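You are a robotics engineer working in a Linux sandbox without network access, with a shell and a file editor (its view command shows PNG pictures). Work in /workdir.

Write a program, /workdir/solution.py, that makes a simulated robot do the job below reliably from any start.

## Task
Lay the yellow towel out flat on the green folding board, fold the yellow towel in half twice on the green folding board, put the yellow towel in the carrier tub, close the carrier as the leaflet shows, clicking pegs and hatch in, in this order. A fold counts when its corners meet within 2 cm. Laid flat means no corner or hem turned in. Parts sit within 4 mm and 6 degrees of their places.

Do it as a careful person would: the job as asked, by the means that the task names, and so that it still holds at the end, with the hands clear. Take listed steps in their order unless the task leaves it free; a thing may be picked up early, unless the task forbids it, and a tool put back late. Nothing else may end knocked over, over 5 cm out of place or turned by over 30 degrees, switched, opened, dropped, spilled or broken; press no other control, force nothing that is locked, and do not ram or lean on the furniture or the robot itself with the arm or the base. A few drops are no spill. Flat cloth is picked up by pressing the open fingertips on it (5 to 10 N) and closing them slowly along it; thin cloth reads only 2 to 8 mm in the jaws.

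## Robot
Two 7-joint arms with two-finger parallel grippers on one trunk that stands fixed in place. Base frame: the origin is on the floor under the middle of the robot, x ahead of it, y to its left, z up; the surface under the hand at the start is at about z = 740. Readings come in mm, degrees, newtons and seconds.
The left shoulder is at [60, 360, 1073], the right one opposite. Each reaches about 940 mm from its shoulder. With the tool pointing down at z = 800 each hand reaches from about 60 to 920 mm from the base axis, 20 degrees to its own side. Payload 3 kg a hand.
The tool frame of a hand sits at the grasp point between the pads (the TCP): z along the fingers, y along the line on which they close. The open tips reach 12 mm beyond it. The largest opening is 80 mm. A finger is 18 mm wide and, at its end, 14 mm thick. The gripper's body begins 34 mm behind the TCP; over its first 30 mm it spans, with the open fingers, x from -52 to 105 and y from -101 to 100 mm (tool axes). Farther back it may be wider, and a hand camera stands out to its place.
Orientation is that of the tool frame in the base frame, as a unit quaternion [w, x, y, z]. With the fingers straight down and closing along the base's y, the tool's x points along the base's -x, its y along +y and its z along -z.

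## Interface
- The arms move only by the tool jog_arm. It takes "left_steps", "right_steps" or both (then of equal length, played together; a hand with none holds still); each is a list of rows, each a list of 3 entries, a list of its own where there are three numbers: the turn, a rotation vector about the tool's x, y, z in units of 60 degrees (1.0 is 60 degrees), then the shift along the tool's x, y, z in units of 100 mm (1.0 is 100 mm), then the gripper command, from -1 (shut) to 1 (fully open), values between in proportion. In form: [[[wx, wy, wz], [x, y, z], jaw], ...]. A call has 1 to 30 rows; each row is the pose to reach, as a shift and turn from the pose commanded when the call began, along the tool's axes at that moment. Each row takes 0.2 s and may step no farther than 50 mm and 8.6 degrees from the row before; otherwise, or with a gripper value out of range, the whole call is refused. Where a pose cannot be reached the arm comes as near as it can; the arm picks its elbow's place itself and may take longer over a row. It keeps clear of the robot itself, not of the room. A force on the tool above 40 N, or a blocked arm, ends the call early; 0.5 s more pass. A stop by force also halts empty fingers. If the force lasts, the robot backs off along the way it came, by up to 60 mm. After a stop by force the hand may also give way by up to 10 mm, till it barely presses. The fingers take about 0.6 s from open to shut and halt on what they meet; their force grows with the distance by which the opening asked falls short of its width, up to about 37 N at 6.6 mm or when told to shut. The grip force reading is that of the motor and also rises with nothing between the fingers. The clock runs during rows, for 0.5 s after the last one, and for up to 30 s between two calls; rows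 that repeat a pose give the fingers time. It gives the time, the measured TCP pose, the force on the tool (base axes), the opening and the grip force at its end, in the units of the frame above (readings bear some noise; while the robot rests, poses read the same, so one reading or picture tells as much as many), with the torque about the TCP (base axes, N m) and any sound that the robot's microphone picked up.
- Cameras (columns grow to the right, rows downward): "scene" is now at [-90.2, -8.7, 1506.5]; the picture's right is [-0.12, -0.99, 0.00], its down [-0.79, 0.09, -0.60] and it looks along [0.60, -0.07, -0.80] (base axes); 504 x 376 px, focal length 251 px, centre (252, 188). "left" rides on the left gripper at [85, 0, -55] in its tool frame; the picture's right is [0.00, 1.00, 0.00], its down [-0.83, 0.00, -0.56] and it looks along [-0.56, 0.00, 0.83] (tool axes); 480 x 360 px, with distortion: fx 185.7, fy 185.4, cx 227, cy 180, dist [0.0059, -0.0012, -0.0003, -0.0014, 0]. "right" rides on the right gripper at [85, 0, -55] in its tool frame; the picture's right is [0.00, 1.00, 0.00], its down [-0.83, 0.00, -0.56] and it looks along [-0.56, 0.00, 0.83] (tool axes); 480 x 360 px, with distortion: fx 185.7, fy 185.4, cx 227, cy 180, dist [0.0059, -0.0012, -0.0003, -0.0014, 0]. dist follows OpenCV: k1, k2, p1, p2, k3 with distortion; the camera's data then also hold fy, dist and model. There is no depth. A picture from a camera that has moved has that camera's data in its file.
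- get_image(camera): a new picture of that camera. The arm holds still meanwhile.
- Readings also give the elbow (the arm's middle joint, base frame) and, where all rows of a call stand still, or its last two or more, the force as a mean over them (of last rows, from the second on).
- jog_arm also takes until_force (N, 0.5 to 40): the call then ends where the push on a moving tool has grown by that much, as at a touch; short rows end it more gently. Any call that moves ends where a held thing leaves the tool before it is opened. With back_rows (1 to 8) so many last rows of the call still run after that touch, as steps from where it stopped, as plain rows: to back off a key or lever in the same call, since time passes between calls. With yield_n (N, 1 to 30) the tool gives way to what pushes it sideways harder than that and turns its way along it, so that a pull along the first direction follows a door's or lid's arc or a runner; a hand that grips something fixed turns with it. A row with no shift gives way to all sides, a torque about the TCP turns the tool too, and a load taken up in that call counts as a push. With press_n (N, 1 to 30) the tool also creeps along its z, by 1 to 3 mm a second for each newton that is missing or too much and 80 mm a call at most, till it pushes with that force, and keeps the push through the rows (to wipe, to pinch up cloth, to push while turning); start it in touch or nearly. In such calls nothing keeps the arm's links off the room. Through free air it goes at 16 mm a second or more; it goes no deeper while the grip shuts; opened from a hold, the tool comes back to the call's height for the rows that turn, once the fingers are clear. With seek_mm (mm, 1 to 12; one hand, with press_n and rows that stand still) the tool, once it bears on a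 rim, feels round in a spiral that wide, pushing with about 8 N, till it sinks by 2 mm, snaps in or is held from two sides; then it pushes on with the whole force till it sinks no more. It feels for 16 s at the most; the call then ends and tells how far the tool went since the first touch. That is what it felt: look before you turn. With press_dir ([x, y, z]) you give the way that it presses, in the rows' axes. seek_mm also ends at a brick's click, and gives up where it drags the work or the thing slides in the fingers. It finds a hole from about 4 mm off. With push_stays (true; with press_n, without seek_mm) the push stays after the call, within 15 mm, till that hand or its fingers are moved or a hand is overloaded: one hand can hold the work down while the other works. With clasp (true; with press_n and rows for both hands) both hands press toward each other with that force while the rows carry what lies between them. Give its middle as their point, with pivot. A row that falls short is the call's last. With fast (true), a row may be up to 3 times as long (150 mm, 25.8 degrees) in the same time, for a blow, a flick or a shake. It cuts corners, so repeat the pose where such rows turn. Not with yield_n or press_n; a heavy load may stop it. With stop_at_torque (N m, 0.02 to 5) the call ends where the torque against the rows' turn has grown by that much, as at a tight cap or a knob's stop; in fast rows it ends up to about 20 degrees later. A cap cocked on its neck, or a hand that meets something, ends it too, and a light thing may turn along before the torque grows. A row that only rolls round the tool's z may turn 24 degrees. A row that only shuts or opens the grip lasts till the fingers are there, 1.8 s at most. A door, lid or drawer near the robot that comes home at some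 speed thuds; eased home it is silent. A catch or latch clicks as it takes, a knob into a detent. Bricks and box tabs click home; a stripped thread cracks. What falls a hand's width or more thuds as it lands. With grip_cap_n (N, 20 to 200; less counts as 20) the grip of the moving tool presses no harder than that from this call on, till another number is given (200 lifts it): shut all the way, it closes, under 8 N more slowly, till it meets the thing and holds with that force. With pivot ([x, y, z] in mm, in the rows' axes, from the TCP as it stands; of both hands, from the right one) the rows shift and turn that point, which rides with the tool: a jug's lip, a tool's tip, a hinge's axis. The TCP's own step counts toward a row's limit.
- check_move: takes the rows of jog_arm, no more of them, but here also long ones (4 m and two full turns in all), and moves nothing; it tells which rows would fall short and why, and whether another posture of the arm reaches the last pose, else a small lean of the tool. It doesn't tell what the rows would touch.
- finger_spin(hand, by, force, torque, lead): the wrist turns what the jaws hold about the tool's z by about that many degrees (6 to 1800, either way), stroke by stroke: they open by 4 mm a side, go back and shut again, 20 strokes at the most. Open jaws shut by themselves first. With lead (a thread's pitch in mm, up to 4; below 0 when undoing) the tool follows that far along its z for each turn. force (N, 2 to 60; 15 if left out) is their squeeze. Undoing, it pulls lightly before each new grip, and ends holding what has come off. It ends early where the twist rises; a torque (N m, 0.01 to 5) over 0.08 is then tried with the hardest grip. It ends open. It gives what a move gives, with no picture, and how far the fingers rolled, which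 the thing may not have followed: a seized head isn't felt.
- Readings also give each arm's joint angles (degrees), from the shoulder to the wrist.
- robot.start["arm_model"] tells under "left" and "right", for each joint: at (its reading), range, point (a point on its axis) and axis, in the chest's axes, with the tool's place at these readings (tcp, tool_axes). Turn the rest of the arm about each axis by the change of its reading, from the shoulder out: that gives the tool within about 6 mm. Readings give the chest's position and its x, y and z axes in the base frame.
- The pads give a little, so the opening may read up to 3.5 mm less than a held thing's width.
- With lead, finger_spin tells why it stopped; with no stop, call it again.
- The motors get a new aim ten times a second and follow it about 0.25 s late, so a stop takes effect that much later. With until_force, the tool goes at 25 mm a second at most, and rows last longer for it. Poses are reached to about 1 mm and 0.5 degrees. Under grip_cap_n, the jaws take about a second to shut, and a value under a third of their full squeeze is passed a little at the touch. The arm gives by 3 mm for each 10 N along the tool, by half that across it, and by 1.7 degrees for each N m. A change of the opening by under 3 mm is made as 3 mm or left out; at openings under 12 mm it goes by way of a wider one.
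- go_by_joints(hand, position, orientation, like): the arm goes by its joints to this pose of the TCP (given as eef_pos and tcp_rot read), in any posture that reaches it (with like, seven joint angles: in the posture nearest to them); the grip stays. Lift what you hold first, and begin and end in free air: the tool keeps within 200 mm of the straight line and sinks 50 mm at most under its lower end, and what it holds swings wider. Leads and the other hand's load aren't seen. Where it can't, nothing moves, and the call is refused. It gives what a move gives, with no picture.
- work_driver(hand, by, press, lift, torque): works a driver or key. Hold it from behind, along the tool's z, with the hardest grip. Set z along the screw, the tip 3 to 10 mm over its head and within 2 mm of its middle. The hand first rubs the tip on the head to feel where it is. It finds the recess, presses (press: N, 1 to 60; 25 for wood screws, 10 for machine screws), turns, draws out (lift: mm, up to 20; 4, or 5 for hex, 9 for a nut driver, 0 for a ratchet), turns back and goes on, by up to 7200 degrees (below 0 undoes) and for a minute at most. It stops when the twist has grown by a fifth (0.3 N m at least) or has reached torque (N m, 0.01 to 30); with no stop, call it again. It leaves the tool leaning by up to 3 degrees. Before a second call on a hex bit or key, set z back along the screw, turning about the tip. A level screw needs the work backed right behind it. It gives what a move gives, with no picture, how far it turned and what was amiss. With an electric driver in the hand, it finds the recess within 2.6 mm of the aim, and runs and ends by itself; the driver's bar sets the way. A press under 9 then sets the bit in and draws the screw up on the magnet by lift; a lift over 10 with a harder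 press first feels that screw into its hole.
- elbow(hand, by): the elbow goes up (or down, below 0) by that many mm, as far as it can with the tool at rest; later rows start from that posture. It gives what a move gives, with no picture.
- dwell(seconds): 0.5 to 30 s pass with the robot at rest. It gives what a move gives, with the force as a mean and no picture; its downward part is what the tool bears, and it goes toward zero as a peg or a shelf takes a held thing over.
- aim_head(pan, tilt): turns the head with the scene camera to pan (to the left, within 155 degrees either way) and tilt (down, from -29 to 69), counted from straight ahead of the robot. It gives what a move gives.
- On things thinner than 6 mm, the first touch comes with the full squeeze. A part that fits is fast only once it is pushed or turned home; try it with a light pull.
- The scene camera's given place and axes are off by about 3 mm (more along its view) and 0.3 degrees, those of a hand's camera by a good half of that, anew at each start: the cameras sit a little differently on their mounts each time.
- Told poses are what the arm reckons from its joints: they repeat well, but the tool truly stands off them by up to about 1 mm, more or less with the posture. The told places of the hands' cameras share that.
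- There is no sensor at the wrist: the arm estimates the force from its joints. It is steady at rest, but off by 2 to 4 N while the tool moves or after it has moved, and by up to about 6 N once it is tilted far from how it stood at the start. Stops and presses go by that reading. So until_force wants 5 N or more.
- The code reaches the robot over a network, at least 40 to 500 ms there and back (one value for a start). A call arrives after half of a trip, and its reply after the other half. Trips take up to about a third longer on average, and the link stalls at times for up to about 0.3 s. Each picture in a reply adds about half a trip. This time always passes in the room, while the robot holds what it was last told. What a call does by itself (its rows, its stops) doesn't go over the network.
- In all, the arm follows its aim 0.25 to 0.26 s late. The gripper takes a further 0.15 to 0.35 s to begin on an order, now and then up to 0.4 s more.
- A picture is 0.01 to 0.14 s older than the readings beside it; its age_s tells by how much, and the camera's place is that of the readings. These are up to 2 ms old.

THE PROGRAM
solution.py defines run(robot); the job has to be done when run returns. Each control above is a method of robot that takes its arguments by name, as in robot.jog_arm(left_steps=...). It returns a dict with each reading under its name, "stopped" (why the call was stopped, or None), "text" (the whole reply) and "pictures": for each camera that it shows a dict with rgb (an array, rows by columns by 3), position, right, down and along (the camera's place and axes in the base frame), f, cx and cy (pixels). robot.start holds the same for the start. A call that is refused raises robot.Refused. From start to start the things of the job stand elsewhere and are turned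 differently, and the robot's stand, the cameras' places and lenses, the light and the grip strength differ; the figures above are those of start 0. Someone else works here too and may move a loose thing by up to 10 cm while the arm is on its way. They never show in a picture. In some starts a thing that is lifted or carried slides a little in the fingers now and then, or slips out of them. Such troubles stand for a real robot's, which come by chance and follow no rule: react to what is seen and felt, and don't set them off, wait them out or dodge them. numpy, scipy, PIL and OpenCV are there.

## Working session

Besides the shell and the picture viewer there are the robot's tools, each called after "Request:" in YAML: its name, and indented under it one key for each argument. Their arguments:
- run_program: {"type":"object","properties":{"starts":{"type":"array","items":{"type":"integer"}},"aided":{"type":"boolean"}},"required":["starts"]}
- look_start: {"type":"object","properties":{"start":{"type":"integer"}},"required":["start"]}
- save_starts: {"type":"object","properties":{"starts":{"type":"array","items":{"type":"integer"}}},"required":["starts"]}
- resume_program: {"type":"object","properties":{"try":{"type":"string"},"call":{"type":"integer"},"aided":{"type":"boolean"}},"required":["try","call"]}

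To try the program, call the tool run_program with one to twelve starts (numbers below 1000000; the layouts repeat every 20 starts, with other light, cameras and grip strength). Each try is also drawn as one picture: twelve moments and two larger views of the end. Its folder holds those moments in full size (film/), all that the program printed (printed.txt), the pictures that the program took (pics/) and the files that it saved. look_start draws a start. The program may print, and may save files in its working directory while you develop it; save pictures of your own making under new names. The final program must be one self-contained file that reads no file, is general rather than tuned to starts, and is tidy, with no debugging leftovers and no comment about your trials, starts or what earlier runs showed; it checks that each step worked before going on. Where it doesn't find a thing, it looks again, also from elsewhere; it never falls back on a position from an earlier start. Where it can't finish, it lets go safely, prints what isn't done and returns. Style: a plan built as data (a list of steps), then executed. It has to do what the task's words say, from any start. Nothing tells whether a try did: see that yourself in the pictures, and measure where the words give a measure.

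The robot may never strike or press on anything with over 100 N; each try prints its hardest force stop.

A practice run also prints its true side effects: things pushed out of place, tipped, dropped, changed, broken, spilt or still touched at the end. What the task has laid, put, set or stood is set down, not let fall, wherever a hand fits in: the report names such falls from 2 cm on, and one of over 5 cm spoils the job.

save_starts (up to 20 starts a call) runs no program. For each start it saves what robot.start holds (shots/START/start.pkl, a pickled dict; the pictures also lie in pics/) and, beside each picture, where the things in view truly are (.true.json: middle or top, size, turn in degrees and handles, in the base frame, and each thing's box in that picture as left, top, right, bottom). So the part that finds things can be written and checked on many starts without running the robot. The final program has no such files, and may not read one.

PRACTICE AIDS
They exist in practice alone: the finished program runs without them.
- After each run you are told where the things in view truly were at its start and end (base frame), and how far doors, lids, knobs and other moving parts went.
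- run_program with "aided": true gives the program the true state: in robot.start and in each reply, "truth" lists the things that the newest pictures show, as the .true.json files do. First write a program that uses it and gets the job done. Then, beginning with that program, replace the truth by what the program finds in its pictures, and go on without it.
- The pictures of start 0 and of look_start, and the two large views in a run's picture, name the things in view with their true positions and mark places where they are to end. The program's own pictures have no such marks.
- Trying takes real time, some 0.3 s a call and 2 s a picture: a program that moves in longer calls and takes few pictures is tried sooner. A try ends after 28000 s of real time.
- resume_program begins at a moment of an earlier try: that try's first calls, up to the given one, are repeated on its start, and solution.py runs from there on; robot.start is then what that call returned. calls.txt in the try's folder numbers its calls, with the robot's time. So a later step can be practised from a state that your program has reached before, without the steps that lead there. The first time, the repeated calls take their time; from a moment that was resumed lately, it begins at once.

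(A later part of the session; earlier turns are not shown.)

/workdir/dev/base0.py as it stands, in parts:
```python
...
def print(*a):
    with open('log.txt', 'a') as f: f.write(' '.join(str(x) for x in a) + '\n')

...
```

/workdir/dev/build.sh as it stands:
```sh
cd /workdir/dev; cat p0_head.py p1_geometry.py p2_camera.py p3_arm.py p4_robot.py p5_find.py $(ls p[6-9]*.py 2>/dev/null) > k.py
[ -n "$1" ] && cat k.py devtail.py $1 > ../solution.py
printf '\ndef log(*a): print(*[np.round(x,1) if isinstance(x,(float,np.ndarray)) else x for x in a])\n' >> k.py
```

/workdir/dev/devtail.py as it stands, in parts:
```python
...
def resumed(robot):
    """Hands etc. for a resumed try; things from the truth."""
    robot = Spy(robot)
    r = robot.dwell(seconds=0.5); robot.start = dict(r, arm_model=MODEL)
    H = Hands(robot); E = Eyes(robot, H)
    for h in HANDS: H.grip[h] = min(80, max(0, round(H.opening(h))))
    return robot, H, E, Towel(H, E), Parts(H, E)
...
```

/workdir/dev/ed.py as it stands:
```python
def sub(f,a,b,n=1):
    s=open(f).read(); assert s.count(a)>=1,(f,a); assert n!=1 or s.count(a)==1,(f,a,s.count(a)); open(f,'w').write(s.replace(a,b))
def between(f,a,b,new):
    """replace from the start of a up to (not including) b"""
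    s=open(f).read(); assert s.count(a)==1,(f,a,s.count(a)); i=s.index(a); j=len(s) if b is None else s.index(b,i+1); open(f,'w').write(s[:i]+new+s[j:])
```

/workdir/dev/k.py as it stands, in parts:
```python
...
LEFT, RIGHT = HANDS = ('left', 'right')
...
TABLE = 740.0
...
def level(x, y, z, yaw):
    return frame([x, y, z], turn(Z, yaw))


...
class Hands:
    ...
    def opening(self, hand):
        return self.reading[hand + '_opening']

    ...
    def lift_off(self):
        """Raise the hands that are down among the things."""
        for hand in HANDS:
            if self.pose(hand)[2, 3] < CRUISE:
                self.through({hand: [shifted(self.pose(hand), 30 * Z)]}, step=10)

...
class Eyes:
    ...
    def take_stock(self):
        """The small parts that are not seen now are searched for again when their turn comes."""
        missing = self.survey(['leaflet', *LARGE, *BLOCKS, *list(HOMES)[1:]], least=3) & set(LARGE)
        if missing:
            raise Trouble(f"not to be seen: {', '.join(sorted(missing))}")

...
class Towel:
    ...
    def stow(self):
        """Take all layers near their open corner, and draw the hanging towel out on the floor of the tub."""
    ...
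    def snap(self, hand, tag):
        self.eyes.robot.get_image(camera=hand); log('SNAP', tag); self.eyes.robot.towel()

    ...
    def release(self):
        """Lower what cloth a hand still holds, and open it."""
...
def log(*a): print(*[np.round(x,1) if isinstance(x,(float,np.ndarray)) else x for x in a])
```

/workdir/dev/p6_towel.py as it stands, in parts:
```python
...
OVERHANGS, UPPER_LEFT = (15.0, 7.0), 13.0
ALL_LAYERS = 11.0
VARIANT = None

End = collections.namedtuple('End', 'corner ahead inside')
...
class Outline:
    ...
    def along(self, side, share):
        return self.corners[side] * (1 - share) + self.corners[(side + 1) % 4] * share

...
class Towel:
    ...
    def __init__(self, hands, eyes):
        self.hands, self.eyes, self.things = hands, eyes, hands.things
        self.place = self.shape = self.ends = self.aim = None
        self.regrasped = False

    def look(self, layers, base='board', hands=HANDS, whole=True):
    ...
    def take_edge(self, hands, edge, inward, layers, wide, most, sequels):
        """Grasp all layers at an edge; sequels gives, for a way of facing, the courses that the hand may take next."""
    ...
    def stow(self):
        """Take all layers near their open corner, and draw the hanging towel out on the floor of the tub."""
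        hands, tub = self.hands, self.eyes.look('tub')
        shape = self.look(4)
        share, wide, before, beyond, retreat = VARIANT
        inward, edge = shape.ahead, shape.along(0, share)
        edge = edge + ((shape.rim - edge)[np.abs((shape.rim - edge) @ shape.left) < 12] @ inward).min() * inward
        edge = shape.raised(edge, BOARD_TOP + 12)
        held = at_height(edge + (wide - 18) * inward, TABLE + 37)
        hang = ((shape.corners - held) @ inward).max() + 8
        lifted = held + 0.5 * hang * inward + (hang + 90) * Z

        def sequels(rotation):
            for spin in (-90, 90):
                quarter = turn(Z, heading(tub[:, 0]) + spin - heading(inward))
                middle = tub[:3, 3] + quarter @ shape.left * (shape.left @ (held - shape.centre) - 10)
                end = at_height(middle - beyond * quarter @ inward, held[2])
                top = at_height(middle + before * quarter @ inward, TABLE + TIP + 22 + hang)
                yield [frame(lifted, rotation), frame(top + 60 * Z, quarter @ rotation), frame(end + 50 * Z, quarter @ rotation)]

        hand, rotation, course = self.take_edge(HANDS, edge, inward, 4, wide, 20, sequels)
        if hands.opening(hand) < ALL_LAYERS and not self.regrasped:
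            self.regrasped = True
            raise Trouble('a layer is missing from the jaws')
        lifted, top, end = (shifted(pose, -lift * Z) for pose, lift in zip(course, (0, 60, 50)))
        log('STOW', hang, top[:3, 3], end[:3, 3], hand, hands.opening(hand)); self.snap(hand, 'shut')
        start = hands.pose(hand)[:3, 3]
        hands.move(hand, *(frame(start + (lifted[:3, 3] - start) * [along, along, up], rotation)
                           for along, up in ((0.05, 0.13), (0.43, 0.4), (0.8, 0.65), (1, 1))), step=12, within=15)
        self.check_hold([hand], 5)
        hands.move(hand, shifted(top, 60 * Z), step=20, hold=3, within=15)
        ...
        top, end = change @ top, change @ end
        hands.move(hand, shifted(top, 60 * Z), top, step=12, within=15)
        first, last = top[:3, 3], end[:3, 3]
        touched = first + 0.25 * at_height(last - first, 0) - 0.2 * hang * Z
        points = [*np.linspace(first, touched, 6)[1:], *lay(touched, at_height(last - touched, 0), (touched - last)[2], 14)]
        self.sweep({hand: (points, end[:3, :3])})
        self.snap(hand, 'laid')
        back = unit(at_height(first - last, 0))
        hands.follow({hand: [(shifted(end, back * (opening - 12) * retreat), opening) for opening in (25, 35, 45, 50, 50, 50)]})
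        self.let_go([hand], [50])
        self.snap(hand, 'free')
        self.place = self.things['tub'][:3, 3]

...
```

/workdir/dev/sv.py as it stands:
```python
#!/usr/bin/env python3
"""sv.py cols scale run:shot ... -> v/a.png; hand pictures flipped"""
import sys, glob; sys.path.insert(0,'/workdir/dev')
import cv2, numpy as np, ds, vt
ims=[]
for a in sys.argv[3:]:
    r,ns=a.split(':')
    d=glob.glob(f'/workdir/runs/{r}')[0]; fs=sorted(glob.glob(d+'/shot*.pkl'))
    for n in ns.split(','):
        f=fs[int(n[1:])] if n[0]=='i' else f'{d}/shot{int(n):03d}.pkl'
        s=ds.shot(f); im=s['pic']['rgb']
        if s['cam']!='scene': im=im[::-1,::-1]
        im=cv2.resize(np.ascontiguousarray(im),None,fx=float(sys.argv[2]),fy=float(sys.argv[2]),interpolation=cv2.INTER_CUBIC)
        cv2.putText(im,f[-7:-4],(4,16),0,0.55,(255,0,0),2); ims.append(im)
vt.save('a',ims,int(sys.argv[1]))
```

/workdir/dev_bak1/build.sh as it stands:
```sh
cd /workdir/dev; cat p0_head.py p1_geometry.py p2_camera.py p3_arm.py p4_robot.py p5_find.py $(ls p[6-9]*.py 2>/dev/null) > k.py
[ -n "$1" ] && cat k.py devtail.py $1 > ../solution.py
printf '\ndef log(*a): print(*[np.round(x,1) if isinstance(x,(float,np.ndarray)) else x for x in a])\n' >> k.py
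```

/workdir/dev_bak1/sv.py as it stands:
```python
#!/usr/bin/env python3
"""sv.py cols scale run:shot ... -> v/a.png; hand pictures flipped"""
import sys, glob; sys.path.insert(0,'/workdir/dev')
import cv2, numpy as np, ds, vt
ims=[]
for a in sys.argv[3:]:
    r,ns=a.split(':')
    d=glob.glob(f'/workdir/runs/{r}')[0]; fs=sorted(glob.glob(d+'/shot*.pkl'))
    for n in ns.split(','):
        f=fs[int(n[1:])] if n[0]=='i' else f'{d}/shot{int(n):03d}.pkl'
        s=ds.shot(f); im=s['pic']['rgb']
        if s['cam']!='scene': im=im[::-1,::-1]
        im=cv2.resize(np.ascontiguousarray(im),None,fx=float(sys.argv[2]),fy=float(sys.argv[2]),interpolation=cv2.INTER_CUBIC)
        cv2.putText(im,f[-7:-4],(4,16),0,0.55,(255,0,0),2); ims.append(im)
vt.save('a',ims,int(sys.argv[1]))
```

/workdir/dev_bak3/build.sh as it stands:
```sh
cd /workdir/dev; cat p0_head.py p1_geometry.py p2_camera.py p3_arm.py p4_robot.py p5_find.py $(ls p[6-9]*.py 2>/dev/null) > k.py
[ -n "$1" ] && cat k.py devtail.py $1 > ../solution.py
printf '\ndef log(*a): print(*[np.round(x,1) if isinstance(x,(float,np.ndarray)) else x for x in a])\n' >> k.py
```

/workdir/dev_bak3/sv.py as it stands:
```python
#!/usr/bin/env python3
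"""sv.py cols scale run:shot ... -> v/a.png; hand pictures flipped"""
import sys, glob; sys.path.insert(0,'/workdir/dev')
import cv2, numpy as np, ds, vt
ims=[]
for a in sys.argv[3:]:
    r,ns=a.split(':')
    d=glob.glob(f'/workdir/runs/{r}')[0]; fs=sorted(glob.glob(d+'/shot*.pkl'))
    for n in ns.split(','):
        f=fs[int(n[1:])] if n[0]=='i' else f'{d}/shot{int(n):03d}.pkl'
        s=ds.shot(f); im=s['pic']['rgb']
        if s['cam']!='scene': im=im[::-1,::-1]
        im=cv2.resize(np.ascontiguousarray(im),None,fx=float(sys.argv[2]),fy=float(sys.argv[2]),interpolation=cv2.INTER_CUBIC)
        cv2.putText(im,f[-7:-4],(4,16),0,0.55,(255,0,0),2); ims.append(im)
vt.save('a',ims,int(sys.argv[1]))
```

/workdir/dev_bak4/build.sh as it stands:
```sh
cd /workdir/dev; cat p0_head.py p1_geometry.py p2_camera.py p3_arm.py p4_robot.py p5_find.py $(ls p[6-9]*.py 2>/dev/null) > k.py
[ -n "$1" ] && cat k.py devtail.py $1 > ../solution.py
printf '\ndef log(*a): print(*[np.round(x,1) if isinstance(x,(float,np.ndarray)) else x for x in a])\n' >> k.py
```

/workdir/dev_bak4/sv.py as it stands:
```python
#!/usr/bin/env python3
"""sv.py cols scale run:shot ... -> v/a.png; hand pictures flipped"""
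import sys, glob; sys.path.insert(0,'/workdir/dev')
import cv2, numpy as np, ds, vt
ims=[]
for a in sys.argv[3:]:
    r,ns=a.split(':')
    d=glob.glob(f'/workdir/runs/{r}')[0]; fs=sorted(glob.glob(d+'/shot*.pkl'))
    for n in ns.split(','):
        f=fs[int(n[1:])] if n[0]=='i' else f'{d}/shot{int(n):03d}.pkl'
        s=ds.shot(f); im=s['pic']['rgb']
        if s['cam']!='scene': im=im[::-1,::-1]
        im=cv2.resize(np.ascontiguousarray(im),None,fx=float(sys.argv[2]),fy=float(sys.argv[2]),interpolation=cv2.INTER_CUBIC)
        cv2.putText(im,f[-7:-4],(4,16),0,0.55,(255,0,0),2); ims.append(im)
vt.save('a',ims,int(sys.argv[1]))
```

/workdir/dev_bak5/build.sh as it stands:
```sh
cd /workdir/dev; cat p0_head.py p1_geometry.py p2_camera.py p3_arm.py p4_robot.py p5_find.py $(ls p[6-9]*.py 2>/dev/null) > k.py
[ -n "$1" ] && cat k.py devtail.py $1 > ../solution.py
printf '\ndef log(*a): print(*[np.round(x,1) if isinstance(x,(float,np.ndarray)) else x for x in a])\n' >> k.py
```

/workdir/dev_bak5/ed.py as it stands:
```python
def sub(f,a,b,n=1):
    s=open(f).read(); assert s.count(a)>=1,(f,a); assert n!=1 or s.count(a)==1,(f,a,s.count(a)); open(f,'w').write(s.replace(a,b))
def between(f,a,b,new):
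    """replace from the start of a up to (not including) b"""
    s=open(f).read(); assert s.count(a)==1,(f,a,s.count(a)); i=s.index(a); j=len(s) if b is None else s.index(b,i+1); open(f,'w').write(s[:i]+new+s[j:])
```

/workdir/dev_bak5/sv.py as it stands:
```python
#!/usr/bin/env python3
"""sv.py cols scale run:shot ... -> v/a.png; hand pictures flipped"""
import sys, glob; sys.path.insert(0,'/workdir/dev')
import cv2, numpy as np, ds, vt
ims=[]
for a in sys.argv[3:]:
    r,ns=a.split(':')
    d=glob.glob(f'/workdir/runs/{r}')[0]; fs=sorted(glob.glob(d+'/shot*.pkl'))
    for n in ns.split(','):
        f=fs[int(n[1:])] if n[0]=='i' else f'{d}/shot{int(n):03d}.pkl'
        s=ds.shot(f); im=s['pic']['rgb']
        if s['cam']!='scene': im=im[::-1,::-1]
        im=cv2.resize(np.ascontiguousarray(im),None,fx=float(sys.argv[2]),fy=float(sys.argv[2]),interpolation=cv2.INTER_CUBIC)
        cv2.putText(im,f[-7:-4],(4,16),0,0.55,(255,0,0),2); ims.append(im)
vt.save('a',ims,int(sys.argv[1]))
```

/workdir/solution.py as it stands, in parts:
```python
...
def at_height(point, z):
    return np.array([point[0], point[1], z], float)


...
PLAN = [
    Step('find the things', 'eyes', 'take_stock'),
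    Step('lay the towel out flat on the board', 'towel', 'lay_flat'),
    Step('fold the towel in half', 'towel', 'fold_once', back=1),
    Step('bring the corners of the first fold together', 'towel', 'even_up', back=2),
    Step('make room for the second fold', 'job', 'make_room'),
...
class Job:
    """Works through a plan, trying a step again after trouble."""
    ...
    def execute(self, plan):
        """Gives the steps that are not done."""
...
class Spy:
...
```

Request:
resume_program:
  try: "045_start88"
  call: 188
  aided: true

```text
start 88: the program ran to its end; ended at 501 s after 32 calls; force stops 0; side effects: carrier towel is still touched; picture: runs/047_start88/film.png
truly, at the start (base frame, mm): yellow towel middle [435.0, 110.0, 764.0], its own corners [[575.0, -18.0, 759.0], [550.0, 286.0, 759.0], [394.0, 141.0, 764.0], [317.0, -28.0, 759.0]], 77% lying open; green folding board top [438.0, 98.0, 756.0], turned 90.0 degrees; carrier tub top [448.0, 428.0, 744.0], turned -90.0 degrees; carrier cover middle [437.0, -243.0, 795.0], turned -91.0 degrees; drinking bottle middle [635.0, -87.0, 790.0], turned -90.0 degrees; cover peg middle [702.0, 370.0, 750.0], turned -170.0 degrees; cover peg middle [649.0, 187.0, 750.0], turned -170.0 degrees; feeding hatch middle [635.0, -158.0, 776.0], turned 90.0 degrees; bottle block middle [635.0, -125.0, 757.0], turned -90.0 degrees; carrier tub middle [448.0, 428.0, 771.0], turned -90.0 degrees; leaflet middle [802.0, 29.0, 873.0], turned -95.0 degrees; green folding board middle [438.0, 98.0, 748.0], turned -90.0 degrees; peg block middle [635.0, 313.0, 751.0], turned -90.0 degrees
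truly, at the end (base frame, mm): yellow towel middle [489.0, 207.0, 770.0], its own corners [[452.0, 281.0, 804.0], [447.0, 281.0, 772.0], [435.0, 279.0, 778.0], [436.0, 283.0, 789.0]], 24% lying open; green folding board top [438.0, 98.0, 756.0], turned 90.0 degrees; carrier tub top [448.0, 428.0, 744.0], turned -90.0 degrees; carrier cover middle [407.0, -290.0, 795.0], turned -91.0 degrees; drinking bottle middle [635.0, -87.0, 790.0], turned -90.0 degrees; cover peg middle [649.0, 187.0, 750.0], turned -170.0 degrees; feeding hatch middle [635.0, -158.0, 776.0], turned 90.0 degrees; green folding board middle [438.0, 98.0, 748.0], turned -90.0 degrees; carrier tub middle [448.0, 428.0, 771.0], turned -90.0 degrees; peg block middle [635.0, 313.0, 751.0], turned -90.0 degrees; leaflet middle [802.0, 29.0, 873.0], turned -95.0 degrees; bottle block middle [635.0, -125.0, 757.0], turned -90.0 degrees
a layer is missing from the jaws
```

```bash
cd /workdir/dev; grep -E '^(STOW|SNAP|INTUB|SHIFT|   TRUE|SHAPE)' ../runs/047_start88/log.txt | cut -c1-150
```

```text
SHAPE [[422,293],[416,119],[555,124],[559,304]] len [174,139,181,138] blunt [1.2,1.4,1.4,1.] hid 9.0 area 24.4
   TRUE4 BL [432,288,759] TL [-12,1,4] TR [-9,5,10] BR [-5,-4,20] GAP 12.0
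SHAPE [[422,291],[415,121],[553,120],[549,298]] len [170,138,178,127] blunt [1.2,1.5,1.2,1.2] hid 0.0 area 23.9
   TRUE4 BL [432,288,759] TL [-12,1,4] TR [-9,5,10] BR [-5,-4,20] GAP 12.0
```

```bash
cd /workdir/dev; cat > d11.py <<'E'
def run(robot):
    global VARIANT, ALL_LAYERS
    ALL_LAYERS = 99
    robot, H, E, T, P = resumed(robot)
    H.things['tub'] = level(448, 428, TABLE, 0); H.things['board'] = level(438, 98, TABLE, 0); H.things['cover'] = level(407, -290, TABLE, 0)
    H.grip[LEFT] = 0; H.grip[RIGHT] = 80
    T.release(); H.lift_off()
    E.take_stock()
    for share, wide in ((0.27, 76), (0.4, 62), (0.15, 62), (0.4, 76), (0.27, 50), (0.27, 62)):
        VARIANT = (share, wide, 68, 24, 0.25); T.regrasped = False
        try:
            T.stow()
        except Trouble as e:
            log('RESULT', share * 100, wide, str(e), H.opening(LEFT), H.opening(RIGHT)); T.snap(LEFT, 'shut'); T.release(); H.lift_off()
E
sh build.sh d11.py
```

```text
(no output)
```

Request:
resume_program:
  try: "045_start88"
  call: 188
  aided: true

```text
start 88: the program ran to its end; ended at 716 s after 143 calls; force stops 0; side effects: none; picture: runs/048_start88/film.png
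truly, at the start (base frame, mm): yellow towel middle [435.0, 110.0, 764.0], its own corners [[575.0, -18.0, 759.0], [550.0, 286.0, 759.0], [394.0, 141.0, 764.0], [317.0, -28.0, 759.0]], 77% lying open; green folding board top [438.0, 98.0, 756.0], turned 90.0 degrees; carrier tub top [448.0, 428.0, 744.0], turned -90.0 degrees; carrier cover middle [437.0, -243.0, 795.0], turned -91.0 degrees; drinking bottle middle [635.0, -87.0, 790.0], turned -90.0 degrees; cover peg middle [702.0, 370.0, 750.0], turned -170.0 degrees; cover peg middle [649.0, 187.0, 750.0], turned -170.0 degrees; feeding hatch middle [635.0, -158.0, 776.0], turned 90.0 degrees; bottle block middle [635.0, -125.0, 757.0], turned -90.0 degrees; carrier tub middle [448.0, 428.0, 771.0], turned -90.0 degrees; leaflet middle [802.0, 29.0, 873.0], turned -95.0 degrees; green folding board middle [438.0, 98.0, 748.0], turned -90.0 degrees; peg block middle [635.0, 313.0, 751.0], turned -90.0 degrees
truly, at the end (base frame, mm): yellow towel middle [493.0, 208.0, 768.0], its own corners [[446.0, 294.0, 777.0], [441.0, 284.0, 759.0], [432.0, 295.0, 763.0], [435.0, 299.0, 770.0]], 27% lying open; green folding board top [438.0, 98.0, 756.0], turned 90.0 degrees; carrier tub top [448.0, 428.0, 744.0], turned -90.0 degrees; carrier cover middle [407.0, -290.0, 795.0], turned -91.0 degrees; drinking bottle middle [635.0, -87.0, 790.0], turned -90.0 degrees; cover peg middle [649.0, 187.0, 750.0], turned -170.0 degrees; feeding hatch middle [635.0, -158.0, 776.0], turned 90.0 degrees; green folding board middle [438.0, 98.0, 748.0], turned -90.0 degrees; carrier tub middle [448.0, 428.0, 771.0], turned -90.0 degrees; peg block middle [635.0, 313.0, 751.0], turned -90.0 degrees; leaflet middle [802.0, 29.0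, 873.0], turned -95.0 degrees; bottle block middle [635.0, -125.0, 757.0], turned -90.0 degrees
```

```bash
cd /workdir/dev; grep -E '^(STOW|RESULT|   TRUE)' ../runs/048_start88/log.txt | cut -c1-150; python3 sv.py 3 1 $(grep -A1 '^RESULT' ../runs/048_start88/log.txt | grep picture | sed 's/#\([0-9]*\).*/048_start88:\1/')
```

```text
   TRUE4 BL [432,288,759] TL [-12,1,4] TR [-9,5,10] BR [-5,-4,20] GAP 12.0
   TRUE4 BL [432,288,759] TL [-12,1,4] TR [-9,5,10] BR [-5,-4,20] GAP 12.0
RESULT 27.0 76 a layer is missing from the jaws 15.9 16.3
   TRUE4 BL [461,285,772] TL [-13,-4,-2] TR [-19,-5,11] BR [12,-5,42] GAP 31.0
   TRUE4 BL [432,289,759] TL [-9,3,6] TR [-4,7,11] BR [3,0,19] GAP 12.4
RESULT 40.0 62 a layer is missing from the jaws 10.7 16.3
   TRUE4 BL [434,278,759] TL [-8,-1,0] TR [-4,7,10] BR [22,4,50] GAP 30.4
   TRUE4 BL [433,286,759] TL [-10,5,5] TR [-6,9,10] BR [-2,2,18] GAP 11.2
RESULT 15.0 62 a layer is missing from the jaws 11.8 16.3
   TRUE4 BL [459,283,770] TL [-3,6,1] TR [-12,2,13] BR [-5,3,31] GAP 12.2
   TRUE4 BL [439,289,759] TL [-10,5,3] TR [-7,8,12] BR [-1,2,19] GAP 11.2
RESULT 40.0 76 a layer is missing from the jaws 13.7 16.3
   TRUE4 BL [451,268,759] TL [-11,8,2] TR [-11,13,17] BR [20,17,58] GAP 32.3
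   TRUE4 BL [438,284,759] TL [-8,10,4] TR [-4,14,12] BR [1,8,18] GAP 14.6
RESULT 27.0 50 a layer is missing from the jaws 11.1 16.3
   TRUE4 BL [439,276,759] TL [2,9,6] TR [1,13,22] BR [19,9,37] GAP 21.0
   TRUE4 BL [439,282,759] TL [-9,12,3] TR [-6,16,12] BR [6,10,18] GAP 17.1
RESULT 27.0 62 a layer is missing from the jaws 12.2 16.3
   TRUE4 BL [458,278,760] TL [-7,7,4] TR [-13,9,18] BR [12,11,38] GAP 25.1
```

View /workdir/v/a.png

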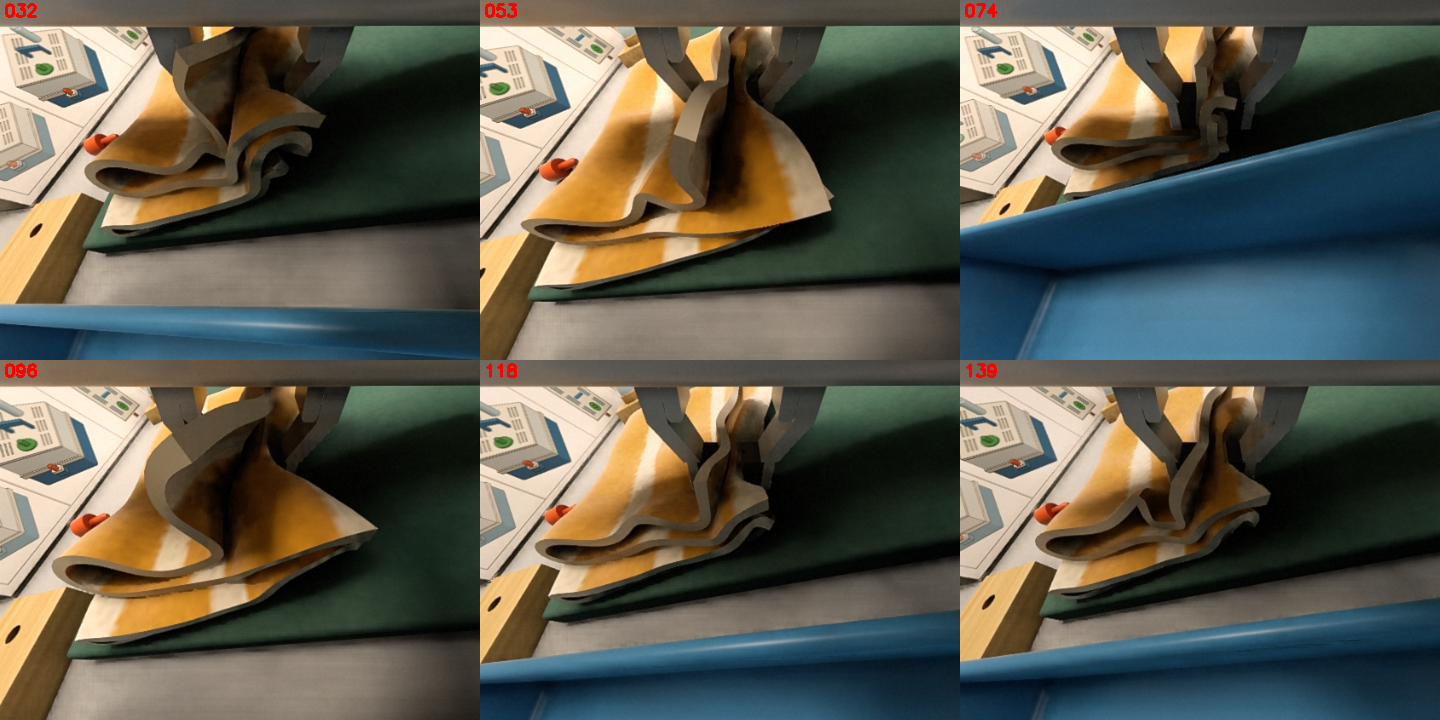

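```bash
cd /workdir/dev; python3 - <<'E'
from ed import *
sub('p6_towel.py', "ALL_LAYERS = 11.0\nVARIANT = None\n", "BITE, WIDE_BITE, ALL_LAYERS = 62.0, 76.0, 11.0\n")
sub('p6_towel.py', "        self.regrasped = False\n", "        self.bite = BITE\n")
sub('p6_towel.py', """        share, wide, before, beyond, retreat = VARIANT
        inward, edge = shape.ahead, shape.along(0, share)""", """        inward, edge = shape.ahead, shape.along(0, 0.28)""")
sub('p6_towel.py', "held = at_height(edge + (wide - 18) * inward", "held = at_height(edge + (self.bite - 18) * inward")
sub('p6_towel.py', "middle - beyond * quarter", "middle - 24 * quarter")
sub('p6_towel.py', "middle + before * quarter", "middle + 67 * quarter")
sub('p6_towel.py', "self.take_edge(HANDS, edge, inward, 4, wide, 20, sequels)", "self.take_edge(HANDS, edge, inward, 4, self.bite, 20, sequels)")
sub('p6_towel.py', """ALL_LAYERS and not self.regrasped:
            self.regrasped = True""", """ALL_LAYERS and self.bite < WIDE_BITE:
            self.bite = WIDE_BITE""")
sub('p6_towel.py', "back * (opening - 12) * retreat)", "back * (opening - 12) / 4)")
E
cat > d6.py <<'E'
def run(robot):
    robot = Spy(robot); job = Job(robot)
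    left = job.execute(PLAN)
    if left and len(left) > 6:
        log('NOT DONE', left[0].words); left = job.execute(PLAN[-6:])
    log('END', robot.n, robot.last['time'], [s.words for s in left])
    print(len(left), 'steps left')
E
sh build.sh d6.py; grep -n VARIANT ../solution.py; python3 -c "import ast;ast.parse(open('/workdir/solution.py').read())"
```

```text
(no output)
```

Request:
run_program:
  starts: [100,108,113,117,127,109,111,115,116,119,122,118]
  aided: true

```text
start 100: the program ran to its end; ended at 933 s after 402 calls; force stops 0; side effects: none; picture: runs/049_start100/film.png
truly, at the start (base frame, mm): yellow towel middle [444.0, 5.0, 764.0], its own corners [[580.0, -128.0, 759.0], [565.0, 176.0, 759.0], [404.0, 37.0, 764.0], [322.0, -129.0, 759.0]], 77% lying open; green folding board top [422.0, -27.0, 756.0], turned 90.0 degrees; carrier tub top [448.0, 328.0, 744.0], turned -90.0 degrees; carrier cover middle [465.0, -421.0, 795.0], turned 179.0 degrees; drinking bottle middle [643.0, 28.0, 757.0], turned 43.0 degrees; cover peg middle [653.0, 325.0, 750.0], turned 34.0 degrees; cover peg middle [649.0, 112.0, 750.0], turned 96.0 degrees; feeding hatch middle [657.0, -285.0, 776.0], turned 102.0 degrees; bottle block middle [650.0, -253.0, 757.0], turned -78.0 degrees; carrier tub middle [448.0, 328.0, 771.0], turned -90.0 degrees; peg block middle [635.0, 213.0, 751.0], turned -90.0 degrees; leaflet middle [813.0, 35.0, 873.0], turned -90.0 degrees; green folding board middle [422.0, -27.0, 748.0], turned -90.0 degrees
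truly, at the end (base frame, mm): yellow towel middle [445.0, 311.0, 763.0], its own corners [[508.0, 384.0, 763.0], [519.0, 372.0, 747.0], [527.0, 377.0, 752.0], [520.0, 380.0, 757.0]], 22% lying open; green folding board top [422.0, -27.0, 756.0], turned 90.0 degrees; carrier cover middle [450.0, 326.0, 848.0], turned -90.0 degrees; drinking bottle middle [535.0, 326.0, 882.0], turned -26.0 degrees; cover peg middle [303.0, 326.0, 802.0], turned -170.0 degrees; feeding hatch middle [370.0, 326.0, 873.0], turned 173.0 degrees
truly, parts that move: door lever turns from 0 (shut) to 40 (open) degrees: -0 at the start, -0 to -0 on the way, -0 at the end
Could not click the hatch in: the hatch does not go in.
Could not stand the bottle in the cover: the bottle is not in the jaws as it should be.
0 steps left

start 108: the program ran to its end; ended at 718 s after 352 calls; force stops 0; side effects: none; picture: runs/049_start108/film.png
truly, at the start (base frame, mm): yellow towel middle [435.0, 110.0, 764.0], its own corners [[575.0, -19.0, 759.0], [550.0, 285.0, 759.0], [394.0, 141.0, 764.0], [317.0, -28.0, 759.0]], 77% lying open; green folding board top [438.0, 98.0, 756.0], turned 90.0 degrees; carrier tub top [448.0, 428.0, 744.0], turned -90.0 degrees; carrier cover middle [437.0, -243.0, 795.0], turned -91.0 degrees; drinking bottle middle [635.0, -87.0, 790.0], turned -90.0 degrees; cover peg middle [703.0, 370.0, 750.0], turned -170.0 degrees; cover peg middle [649.0, 187.0, 750.0], turned -170.0 degrees; feeding hatch middle [635.0, -158.0, 776.0], turned 90.0 degrees; bottle block middle [635.0, -125.0, 757.0], turned -90.0 degrees; carrier tub middle [448.0, 428.0, 771.0], turned -90.0 degrees; peg block middle [635.0, 313.0, 751.0], turned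 -90.0 degrees; leaflet middle [802.0, 29.0, 873.0], turned -95.0 degrees; green folding board middle [438.0, 98.0, 748.0], turned -90.0 degrees
truly, at the end (base frame, mm): yellow towel middle [448.0, 415.0, 760.0], its own corners [[516.0, 480.0, 765.0], [513.0, 490.0, 747.0], [515.0, 497.0, 752.0], [522.0, 490.0, 758.0]], 24% lying open; green folding board top [438.0, 98.0, 756.0], turned 90.0 degrees; carrier cover middle [449.0, 428.0, 848.0], turned -90.0 degrees; drinking bottle middle [534.0, 428.0, 882.0], turned -50.0 degrees; feeding hatch middle [369.0, 428.0, 873.0], turned 118.0 degrees
0 steps left

start 113: the program ran to its end; ended at 724 s after 358 calls; force stops 0; side effects: none; picture: runs/049_start113/film.png
truly, at the start (base frame, mm): yellow towel middle [437.0, -14.0, 764.0], its own corners [[574.0, -147.0, 759.0], [557.0, 158.0, 759.0], [397.0, 18.0, 764.0], [316.0, -149.0, 759.0]], 78% lying open; green folding board top [433.0, 7.0, 756.0], turned 89.0 degrees; carrier tub top [448.0, 328.0, 744.0], turned -90.0 degrees; carrier cover middle [435.0, -386.0, 795.0], turned 175.0 degrees; drinking bottle middle [640.0, -365.0, 757.0], turned -96.0 degrees; cover peg middle [665.0, 61.0, 750.0], turned -74.0 degrees; cover peg middle [638.0, -62.0, 750.0], turned -62.0 degrees; feeding hatch middle [646.0, -242.0, 776.0], turned 94.0 degrees; peg block middle [635.0, 213.0, 751.0], turned -90.0 degrees; carrier tub middle [448.0, 328.0, 771.0], turned -90.0 degrees; bottle block middle [644.0, -209.0, 757.0], turned -86.0 degrees; leaflet middle [813.0, -38.0, 873.0], turned -86.0 degrees; green folding board middle [433.0, 7.0, 748.0], turned -91.0 degrees
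truly, at the end (base frame, mm): yellow towel middle [445.0, 315.0, 759.0], its own corners [[503.0, 395.0, 765.0], [510.0, 390.0, 747.0], [510.0, 402.0, 753.0], [516.0, 395.0, 759.0]], 25% lying open; green folding board top [433.0, 7.0, 756.0], turned 89.0 degrees; carrier cover middle [448.0, 328.0, 848.0], turned -90.0 degrees; drinking bottle middle [533.0, 328.0, 882.0], turned -163.0 degrees; cover peg middle [302.0, 328.0, 802.0], turned -169.0 degrees; feeding hatch middle [368.0, 328.0, 873.0], turned 148.0 degrees
truly, parts that move: door lever turns from 0 (shut) to 40 (open) degrees: -0 at the start, -0 to -0 on the way, -0 at the end
0 steps left

start 117: the program ran to its end; ended at 838 s after 418 calls; force stops 0; side effects: none; picture: runs/049_start117/film.png
truly, at the start (base frame, mm): yellow towel middle [432.0, -8.0, 764.0], its own corners [[563.0, -146.0, 759.0], [558.0, 159.0, 759.0], [392.0, 25.0, 764.0], [305.0, -138.0, 759.0]], 77% lying open; green folding board top [419.0, 1.0, 756.0], turned 91.0 degrees; carrier tub top [448.0, 328.0, 744.0], turned -90.0 degrees; carrier cover middle [430.0, -334.0, 795.0], turned -91.0 degrees; drinking bottle middle [728.0, -260.0, 757.0], turned 53.0 degrees; cover peg middle [619.0, -55.0, 750.0], turned 20.0 degrees; cover peg middle [628.0, 2.0, 750.0], turned -57.0 degrees; feeding hatch middle [635.0, -250.0, 776.0], turned 90.0 degrees; peg block middle [635.0, 213.0, 751.0], turned -90.0 degrees; carrier tub middle [448.0, 328.0, 771.0], turned -90.0 degrees; bottle block middle [635.0, -217.0, 757.0], turned -90.0 degrees; green folding board middle [419.0, 1.0, 748.0], turned -89.0 degrees; leaflet middle [818.0, 33.0, 873.0], turned -88.0 degrees
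truly, at the end (base frame, mm): yellow towel middle [445.0, 318.0, 760.0], its own corners [[513.0, 391.0, 764.0], [512.0, 392.0, 747.0], [516.0, 396.0, 752.0], [521.0, 397.0, 757.0]], 24% lying open; green folding board top [419.0, 1.0, 756.0], turned 91.0 degrees; carrier cover middle [449.0, 327.0, 848.0], turned -90.0 degrees; drinking bottle middle [534.0, 327.0, 882.0], turned -160.0 degrees; cover peg middle [302.0, 327.0, 802.0], turned -11.0 degrees; feeding hatch middle [369.0, 327.0, 873.0], turned 144.0 degrees
truly, parts that move: door lever turns from 0 (shut) to 40 (open) degrees: -0 at the start, -0 to -0 on the way, -0 at the end
Could not click the near peg in: the peg near has moved.
0 steps left

start 127: the program ran to its end; ended at 809 s after 380 calls; force stops 0; side effects: none; picture: runs/049_start127/film.png
truly, at the start (base frame, mm): yellow towel middle [544.0, 105.0, 764.0], its own corners [[680.0, -28.0, 759.0], [665.0, 276.0, 759.0], [504.0, 137.0, 764.0], [422.0, -29.0, 759.0]], 77% lying open; green folding board top [526.0, 98.0, 756.0], turned 89.0 degrees; carrier tub top [548.0, 428.0, 744.0], turned -90.0 degrees; carrier cover middle [616.0, -346.0, 795.0], turned -83.0 degrees; drinking bottle middle [783.0, 76.0, 757.0], turned -34.0 degrees; cover peg middle [781.0, 198.0, 750.0], turned -135.0 degrees; cover peg middle [772.0, 418.0, 750.0], turned 138.0 degrees; feeding hatch middle [764.0, -99.0, 776.0], turned 103.0 degrees; carrier tub middle [548.0, 428.0, 771.0], turned -90.0 degrees; bottle block middle [757.0, -67.0, 757.0], turned -77.0 degrees; green folding board middle [526.0, 98.0, 748.0], turned -91.0 degrees; peg block middle [735.0, 313.0, 751.0], turned -90.0 degrees; leaflet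 middle [920.0, 111.0, 873.0], turned -91.0 degrees
truly, at the end (base frame, mm): yellow towel middle [544.0, 414.0, 761.0], its own corners [[606.0, 491.0, 769.0], [611.0, 490.0, 747.0], [611.0, 500.0, 749.0], [618.0, 493.0, 758.0]], 24% lying open; green folding board top [526.0, 98.0, 756.0], turned 89.0 degrees; carrier cover middle [549.0, 428.0, 848.0], turned -90.0 degrees; drinking bottle middle [635.0, 429.0, 882.0], turned 104.0 degrees; cover peg middle [403.0, 428.0, 802.0], turned -168.0 degrees; feeding hatch middle [469.0, 427.0, 873.0], turned 71.0 degrees
truly, parts that move: door lever turns from 0 (shut) to 40 (open) degrees: -0 at the start, -0 to -0 on the way, -0 at the end
0 steps left

start 109: the program ran to its end; ended at 1178 s after 541 calls; force stops 0; side effects: carrier towel on the floor; picture: runs/049_start109/film.png
truly, at the start (base frame, mm): yellow towel middle [433.0, -56.0, 764.0], its own corners [[570.0, -188.0, 759.0], [553.0, 116.0, 759.0], [393.0, -24.0, 764.0], [312.0, -191.0, 759.0]], 77% lying open; green folding board top [434.0, -47.0, 756.0], turned 89.0 degrees; carrier tub top [448.0, 278.0, 744.0], turned -90.0 degrees; carrier cover middle [445.0, -463.0, 795.0], turned -88.0 degrees; drinking bottle middle [634.0, -127.0, 757.0], turned 137.0 degrees; cover peg middle [639.0, -18.0, 750.0], turned 143.0 degrees; cover peg middle [668.0, 57.0, 750.0], turned -6.0 degrees; feeding hatch middle [638.0, -294.0, 776.0], turned 92.0 degrees; peg block middle [635.0, 163.0, 751.0], turned -90.0 degrees; carrier tub middle [448.0, 278.0, 771.0], turned -90.0 degrees; bottle block middle [636.0, -261.0, 757.0], turned -88.0 degrees; green folding board middle [434.0, -47.0, 748.0], turned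 -91.0 degrees; leaflet middle [819.0, -80.0, 873.0], turned -90.0 degrees
truly, at the end (base frame, mm): green folding board top [434.0, -47.0, 756.0], turned 89.0 degrees; carrier cover middle [449.0, 278.0, 848.0], turned -90.0 degrees; drinking bottle middle [634.0, -127.0, 757.0], turned 137.0 degrees; cover peg middle [687.0, 27.0, 750.0], turned -141.0 degrees; cover peg middle [713.0, 64.0, 750.0], turned -143.0 degrees; feeding hatch middle [638.0, -294.0, 776.0], turned 92.0 degrees
truly, parts that move: door lever turns from 0 (shut) to 40 (open) degrees: -0 at the start, -0 to -0 on the way, -0 at the end
Could not bring the corners of the first fold together: the corners of the first fold do not meet.
Could not lay the towel out flat on the board: there is no room to work at [665.  76. 820.].
Could not lay the towel out flat on the board: the towel is not to be seen on the board.
Could not lay the towel out flat on the board: the towel is not to be seen on the board.
Could not lay the towel out flat on the board: the towel is not to be seen on the board.
Could not click the near peg in: there is no way to take the peg near to its place.
Could not click the near peg in: there is no way to take the peg near to its place.
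Could not click the near peg in: there is no way to take the peg near to its place.
Could not click the near peg in: there is no way to take the peg near to its place.
5 steps left

start 111: the program ran to its end; ended at 1059 s after 480 calls; force stops 0; side effects: none; picture: runs/049_start111/film.png
truly, at the start (base frame, mm): yellow towel middle [488.0, -14.0, 764.0], its own corners [[620.0, -151.0, 759.0], [613.0, 154.0, 759.0], [448.0, 19.0, 764.0], [362.0, -145.0, 759.0]], 78% lying open; green folding board top [488.0, -2.0, 756.0], turned 90.0 degrees; carrier tub top [498.0, 328.0, 744.0], turned -90.0 degrees; carrier cover middle [498.0, -337.0, 795.0], turned -90.0 degrees; drinking bottle middle [781.0, -301.0, 757.0], turned 166.0 degrees; cover peg middle [702.0, 113.0, 750.0], turned 134.0 degrees; cover peg middle [690.0, 29.0, 750.0], turned -80.0 degrees; feeding hatch middle [685.0, -250.0, 776.0], turned 90.0 degrees; carrier tub middle [498.0, 328.0, 771.0], turned -90.0 degrees; bottle block middle [685.0, -217.0, 757.0], turned -90.0 degrees; peg block middle [685.0, 213.0, 751.0], turned -90.0 degrees; green folding board middle [488.0, -2.0, 748.0], turned -90.0 degrees; leaflet middle [847.0, 24.0, 873.0], turned -90.0 degrees
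truly, at the end (base frame, mm): yellow towel middle [504.0, 319.0, 759.0], its own corners [[561.0, 392.0, 764.0], [558.0, 397.0, 747.0], [560.0, 408.0, 749.0], [581.0, 393.0, 755.0]], 25% lying open; green folding board top [488.0, -2.0, 756.0], turned 90.0 degrees; carrier cover middle [500.0, 327.0, 848.0], turned -90.0 degrees; drinking bottle middle [585.0, 327.0, 882.0], turned -47.0 degrees; cover peg middle [353.0, 326.0, 802.0], turned 123.0 degrees; feeding hatch middle [420.0, 327.0, 873.0], turned 158.0 degrees
Could not set the cover on the tub: the right hand was stopped in row 7 (right hand): the held thing left the tool; the commanded pose is now the measured one.
Could not click the hatch in: the hatch does not go in.
Could not stand the bottle in the cover: the right hand was stopped (right hand): the held thing left the tool; the commanded pose is now the measured one.
Could not stand the bottle in the cover: the left hand was stopped in row 7 (left hand): the held thing left the tool; the commanded pose is now the measured one.
0 steps left

start 115: the program ran to its end; ended at 822 s after 364 calls; force stops 0; side effects: none; picture: runs/049_start115/film.png
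truly, at the start (base frame, mm): yellow towel middle [435.0, -76.0, 764.0], its own corners [[565.0, -215.0, 759.0], [562.0, 90.0, 759.0], [396.0, -42.0, 764.0], [307.0, -206.0, 759.0]], 76% lying open; green folding board top [438.0, -102.0, 756.0], turned 90.0 degrees; carrier tub top [448.0, 228.0, 744.0], turned -90.0 degrees; carrier cover middle [430.0, -466.0, 795.0], turned -90.0 degrees; drinking bottle middle [630.0, -101.0, 757.0], turned 175.0 degrees; cover peg middle [641.0, 229.0, 750.0], turned -73.0 degrees; cover peg middle [636.0, -13.0, 750.0], turned -28.0 degrees; feeding hatch middle [635.0, -350.0, 776.0], turned 90.0 degrees; carrier tub middle [448.0, 228.0, 771.0], turned -90.0 degrees; peg block middle [635.0, 113.0, 751.0], turned -90.0 degrees; bottle block middle [635.0, -317.0, 757.0], turned -90.0 degrees; green folding board middle [438.0, -102.0, 748.0], turned -90.0 degrees; leaflet middle [799.0, -202.0, 873.0], turned -85.0 degrees
truly, at the end (base frame, mm): yellow towel middle [447.0, 214.0, 759.0], its own corners [[499.0, 289.0, 769.0], [518.0, 290.0, 747.0], [518.0, 296.0, 752.0], [510.0, 292.0, 758.0]], 24% lying open; green folding board top [438.0, -102.0, 756.0], turned 90.0 degrees; carrier cover middle [449.0, 228.0, 848.0], turned -90.0 degrees; drinking bottle middle [534.0, 227.0, 882.0], turned -44.0 degrees; cover peg middle [302.0, 228.0, 802.0], turned 124.0 degrees; feeding hatch middle [369.0, 228.0, 873.0], turned 143.0 degrees
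Could not set the cover on the tub: the cover has moved.
0 steps left

start 116: the program ran to its end; ended at 757 s after 369 calls; force stops 0; side effects: none; picture: runs/049_start116/film.png
truly, at the start (base frame, mm): yellow towel middle [499.0, -77.0, 764.0], its own corners [[635.0, -210.0, 759.0], [620.0, 95.0, 759.0], [459.0, -45.0, 764.0], [378.0, -212.0, 759.0]], 78% lying open; green folding board top [482.0, -107.0, 756.0], turned 89.0 degrees; carrier tub top [498.0, 228.0, 744.0], turned -90.0 degrees; carrier cover middle [493.0, -453.0, 795.0], turned -91.0 degrees; drinking bottle middle [734.0, -164.0, 757.0], turned -4.0 degrees; cover peg middle [710.0, -74.0, 750.0], turned 44.0 degrees; cover peg middle [692.0, 22.0, 750.0], turned -47.0 degrees; feeding hatch middle [685.0, -350.0, 776.0], turned 90.0 degrees; carrier tub middle [498.0, 228.0, 771.0], turned -90.0 degrees; peg block middle [685.0, 113.0, 751.0], turned -90.0 degrees; bottle block middle [685.0, -317.0, 757.0], turned -90.0 degrees; green folding board middle [482.0, -107.0, 748.0], turned -91.0 degrees; leaflet middle [849.0, -31.0, 873.0], turned -90.0 degrees
truly, at the end (base frame, mm): yellow towel middle [495.0, 215.0, 760.0], its own corners [[559.0, 288.0, 765.0], [561.0, 293.0, 747.0], [566.0, 298.0, 752.0], [565.0, 292.0, 758.0]], 24% lying open; green folding board top [482.0, -107.0, 756.0], turned 89.0 degrees; carrier cover middle [499.0, 228.0, 848.0], turned -90.0 degrees; drinking bottle middle [585.0, 227.0, 882.0], turned -156.0 degrees; cover peg middle [353.0, 228.0, 802.0], turned 143.0 degrees; feeding hatch middle [419.0, 228.0, 873.0], turned 160.0 degrees
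truly, parts that move: door lever turns from 0 (shut) to 40 (open) degrees: -0 at the start, -0 to -0 on the way, -0 at the end
0 steps left

start 119: the program ran to its end; ended at 770 s after 351 calls; force stops 0; side effects: none; picture: runs/049_start119/film.png
truly, at the start (base frame, mm): yellow towel middle [544.0, -45.0, 764.0], its own corners [[680.0, -178.0, 759.0], [665.0, 126.0, 759.0], [504.0, -13.0, 764.0], [422.0, -179.0, 759.0]], 77% lying open; green folding board top [529.0, -61.0, 756.0], turned 90.0 degrees; carrier tub top [548.0, 278.0, 744.0], turned -90.0 degrees; carrier cover middle [536.0, -394.0, 795.0], turned -92.0 degrees; drinking bottle middle [792.0, -394.0, 757.0], turned -50.0 degrees; cover peg middle [743.0, 63.0, 750.0], turned 177.0 degrees; cover peg middle [721.0, -102.0, 750.0], turned -34.0 degrees; feeding hatch middle [735.0, -300.0, 776.0], turned 90.0 degrees; carrier tub middle [548.0, 278.0, 771.0], turned -90.0 degrees; green folding board middle [529.0, -61.0, 748.0], turned -90.0 degrees; peg block middle [735.0, 163.0, 751.0], turned -90.0 degrees; bottle block middle [735.0, -267.0, 757.0], turned -90.0 degrees
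truly, at the end (base frame, mm): yellow towel middle [545.0, 274.0, 760.0], its own corners [[612.0, 339.0, 765.0], [617.0, 346.0, 747.0], [618.0, 354.0, 752.0], [622.0, 340.0, 758.0]], 24% lying open; green folding board top [529.0, -61.0, 756.0], turned 90.0 degrees; carrier tub top [549.0, 280.0, 744.0], turned -90.0 degrees; carrier cover middle [550.0, 281.0, 848.0], turned -90.0 degrees; drinking bottle middle [635.0, 280.0, 882.0], turned -152.0 degrees; cover peg middle [403.0, 281.0, 802.0], turned -169.0 degrees; feeding hatch middle [470.0, 281.0, 873.0], turned 145.0 degrees
0 steps left

start 122: the program ran to its end; ended at 905 s after 390 calls; force stops 1, the hardest at 40 N; side effects: none; picture: runs/049_start122/film.png
truly, at the start (base frame, mm): yellow towel middle [579.0, 70.0, 764.0], its own corners [[714.0, -65.0, 759.0], [702.0, 240.0, 759.0], [539.0, 103.0, 764.0], [456.0, -63.0, 759.0]], 78% lying open; green folding board top [588.0, 98.0, 756.0], turned 90.0 degrees; carrier tub top [598.0, 428.0, 744.0], turned -90.0 degrees; carrier cover middle [598.0, -237.0, 795.0], turned -90.0 degrees; drinking bottle middle [780.0, 149.0, 757.0], turned 172.0 degrees; cover peg middle [837.0, 356.0, 750.0], turned -93.0 degrees; cover peg middle [814.0, 235.0, 750.0], turned -111.0 degrees; feeding hatch middle [791.0, -150.0, 776.0], turned 93.0 degrees; carrier tub middle [598.0, 428.0, 771.0], turned -90.0 degrees; green folding board middle [588.0, 98.0, 748.0], turned -90.0 degrees; peg block middle [785.0, 313.0, 751.0], turned -90.0 degrees
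truly, at the end (base frame, mm): yellow towel middle [598.0, 416.0, 758.0], its own corners [[656.0, 492.0, 765.0], [670.0, 488.0, 747.0], [674.0, 490.0, 752.0], [666.0, 494.0, 757.0]], 25% lying open; green folding board top [588.0, 98.0, 756.0], turned 90.0 degrees; carrier cover middle [600.0, 426.0, 848.0], turned -90.0 degrees; drinking bottle middle [685.0, 426.0, 882.0], turned -165.0 degrees; feeding hatch middle [520.0, 426.0, 873.0], turned 144.0 degrees
0 steps left

start 118: the program ran to its end; ended at 742 s after 351 calls; force stops 0; side effects: none; picture: runs/049_start118/film.png
truly, at the start (base frame, mm): yellow towel middle [490.0, 47.0, 764.0], its own corners [[628.0, -83.0, 759.0], [608.0, 221.0, 759.0], [449.0, 79.0, 764.0], [371.0, -89.0, 759.0]], 77% lying open; green folding board top [478.0, 46.0, 756.0], turned 91.0 degrees; carrier tub top [498.0, 378.0, 744.0], turned -90.0 degrees; carrier cover middle [498.0, -287.0, 795.0], turned -90.0 degrees; drinking bottle middle [687.0, 54.0, 757.0], turned -3.0 degrees; cover peg middle [669.0, 173.0, 750.0], turned -178.0 degrees; cover peg middle [743.0, 284.0, 750.0], turned -67.0 degrees; feeding hatch middle [721.0, -207.0, 776.0], turned 56.0 degrees; bottle block middle [739.0, -180.0, 757.0], turned -124.0 degrees; green folding board middle [478.0, 46.0, 748.0], turned -89.0 degrees; carrier tub middle [498.0, 378.0, 771.0], turned -90.0 degrees; peg block middle [685.0, 263.0, 751.0], turned -90.0 degrees
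truly, at the end (base frame, mm): yellow towel middle [494.0, 370.0, 760.0], its own corners [[557.0, 445.0, 764.0], [560.0, 445.0, 747.0], [561.0, 447.0, 752.0], [564.0, 447.0, 758.0]], 24% lying open; green folding board top [478.0, 46.0, 756.0], turned 91.0 degrees; carrier cover middle [496.0, 378.0, 848.0], turned -90.0 degrees; drinking bottle middle [581.0, 378.0, 882.0], turned -45.0 degrees; cover peg middle [643.0, 378.0, 802.0], turned 13.0 degrees; cover peg middle [351.0, 378.0, 802.0], turned 169.0 degrees; feeding hatch middle [416.0, 377.0, 873.0], turned 110.0 degrees
0 steps left
```

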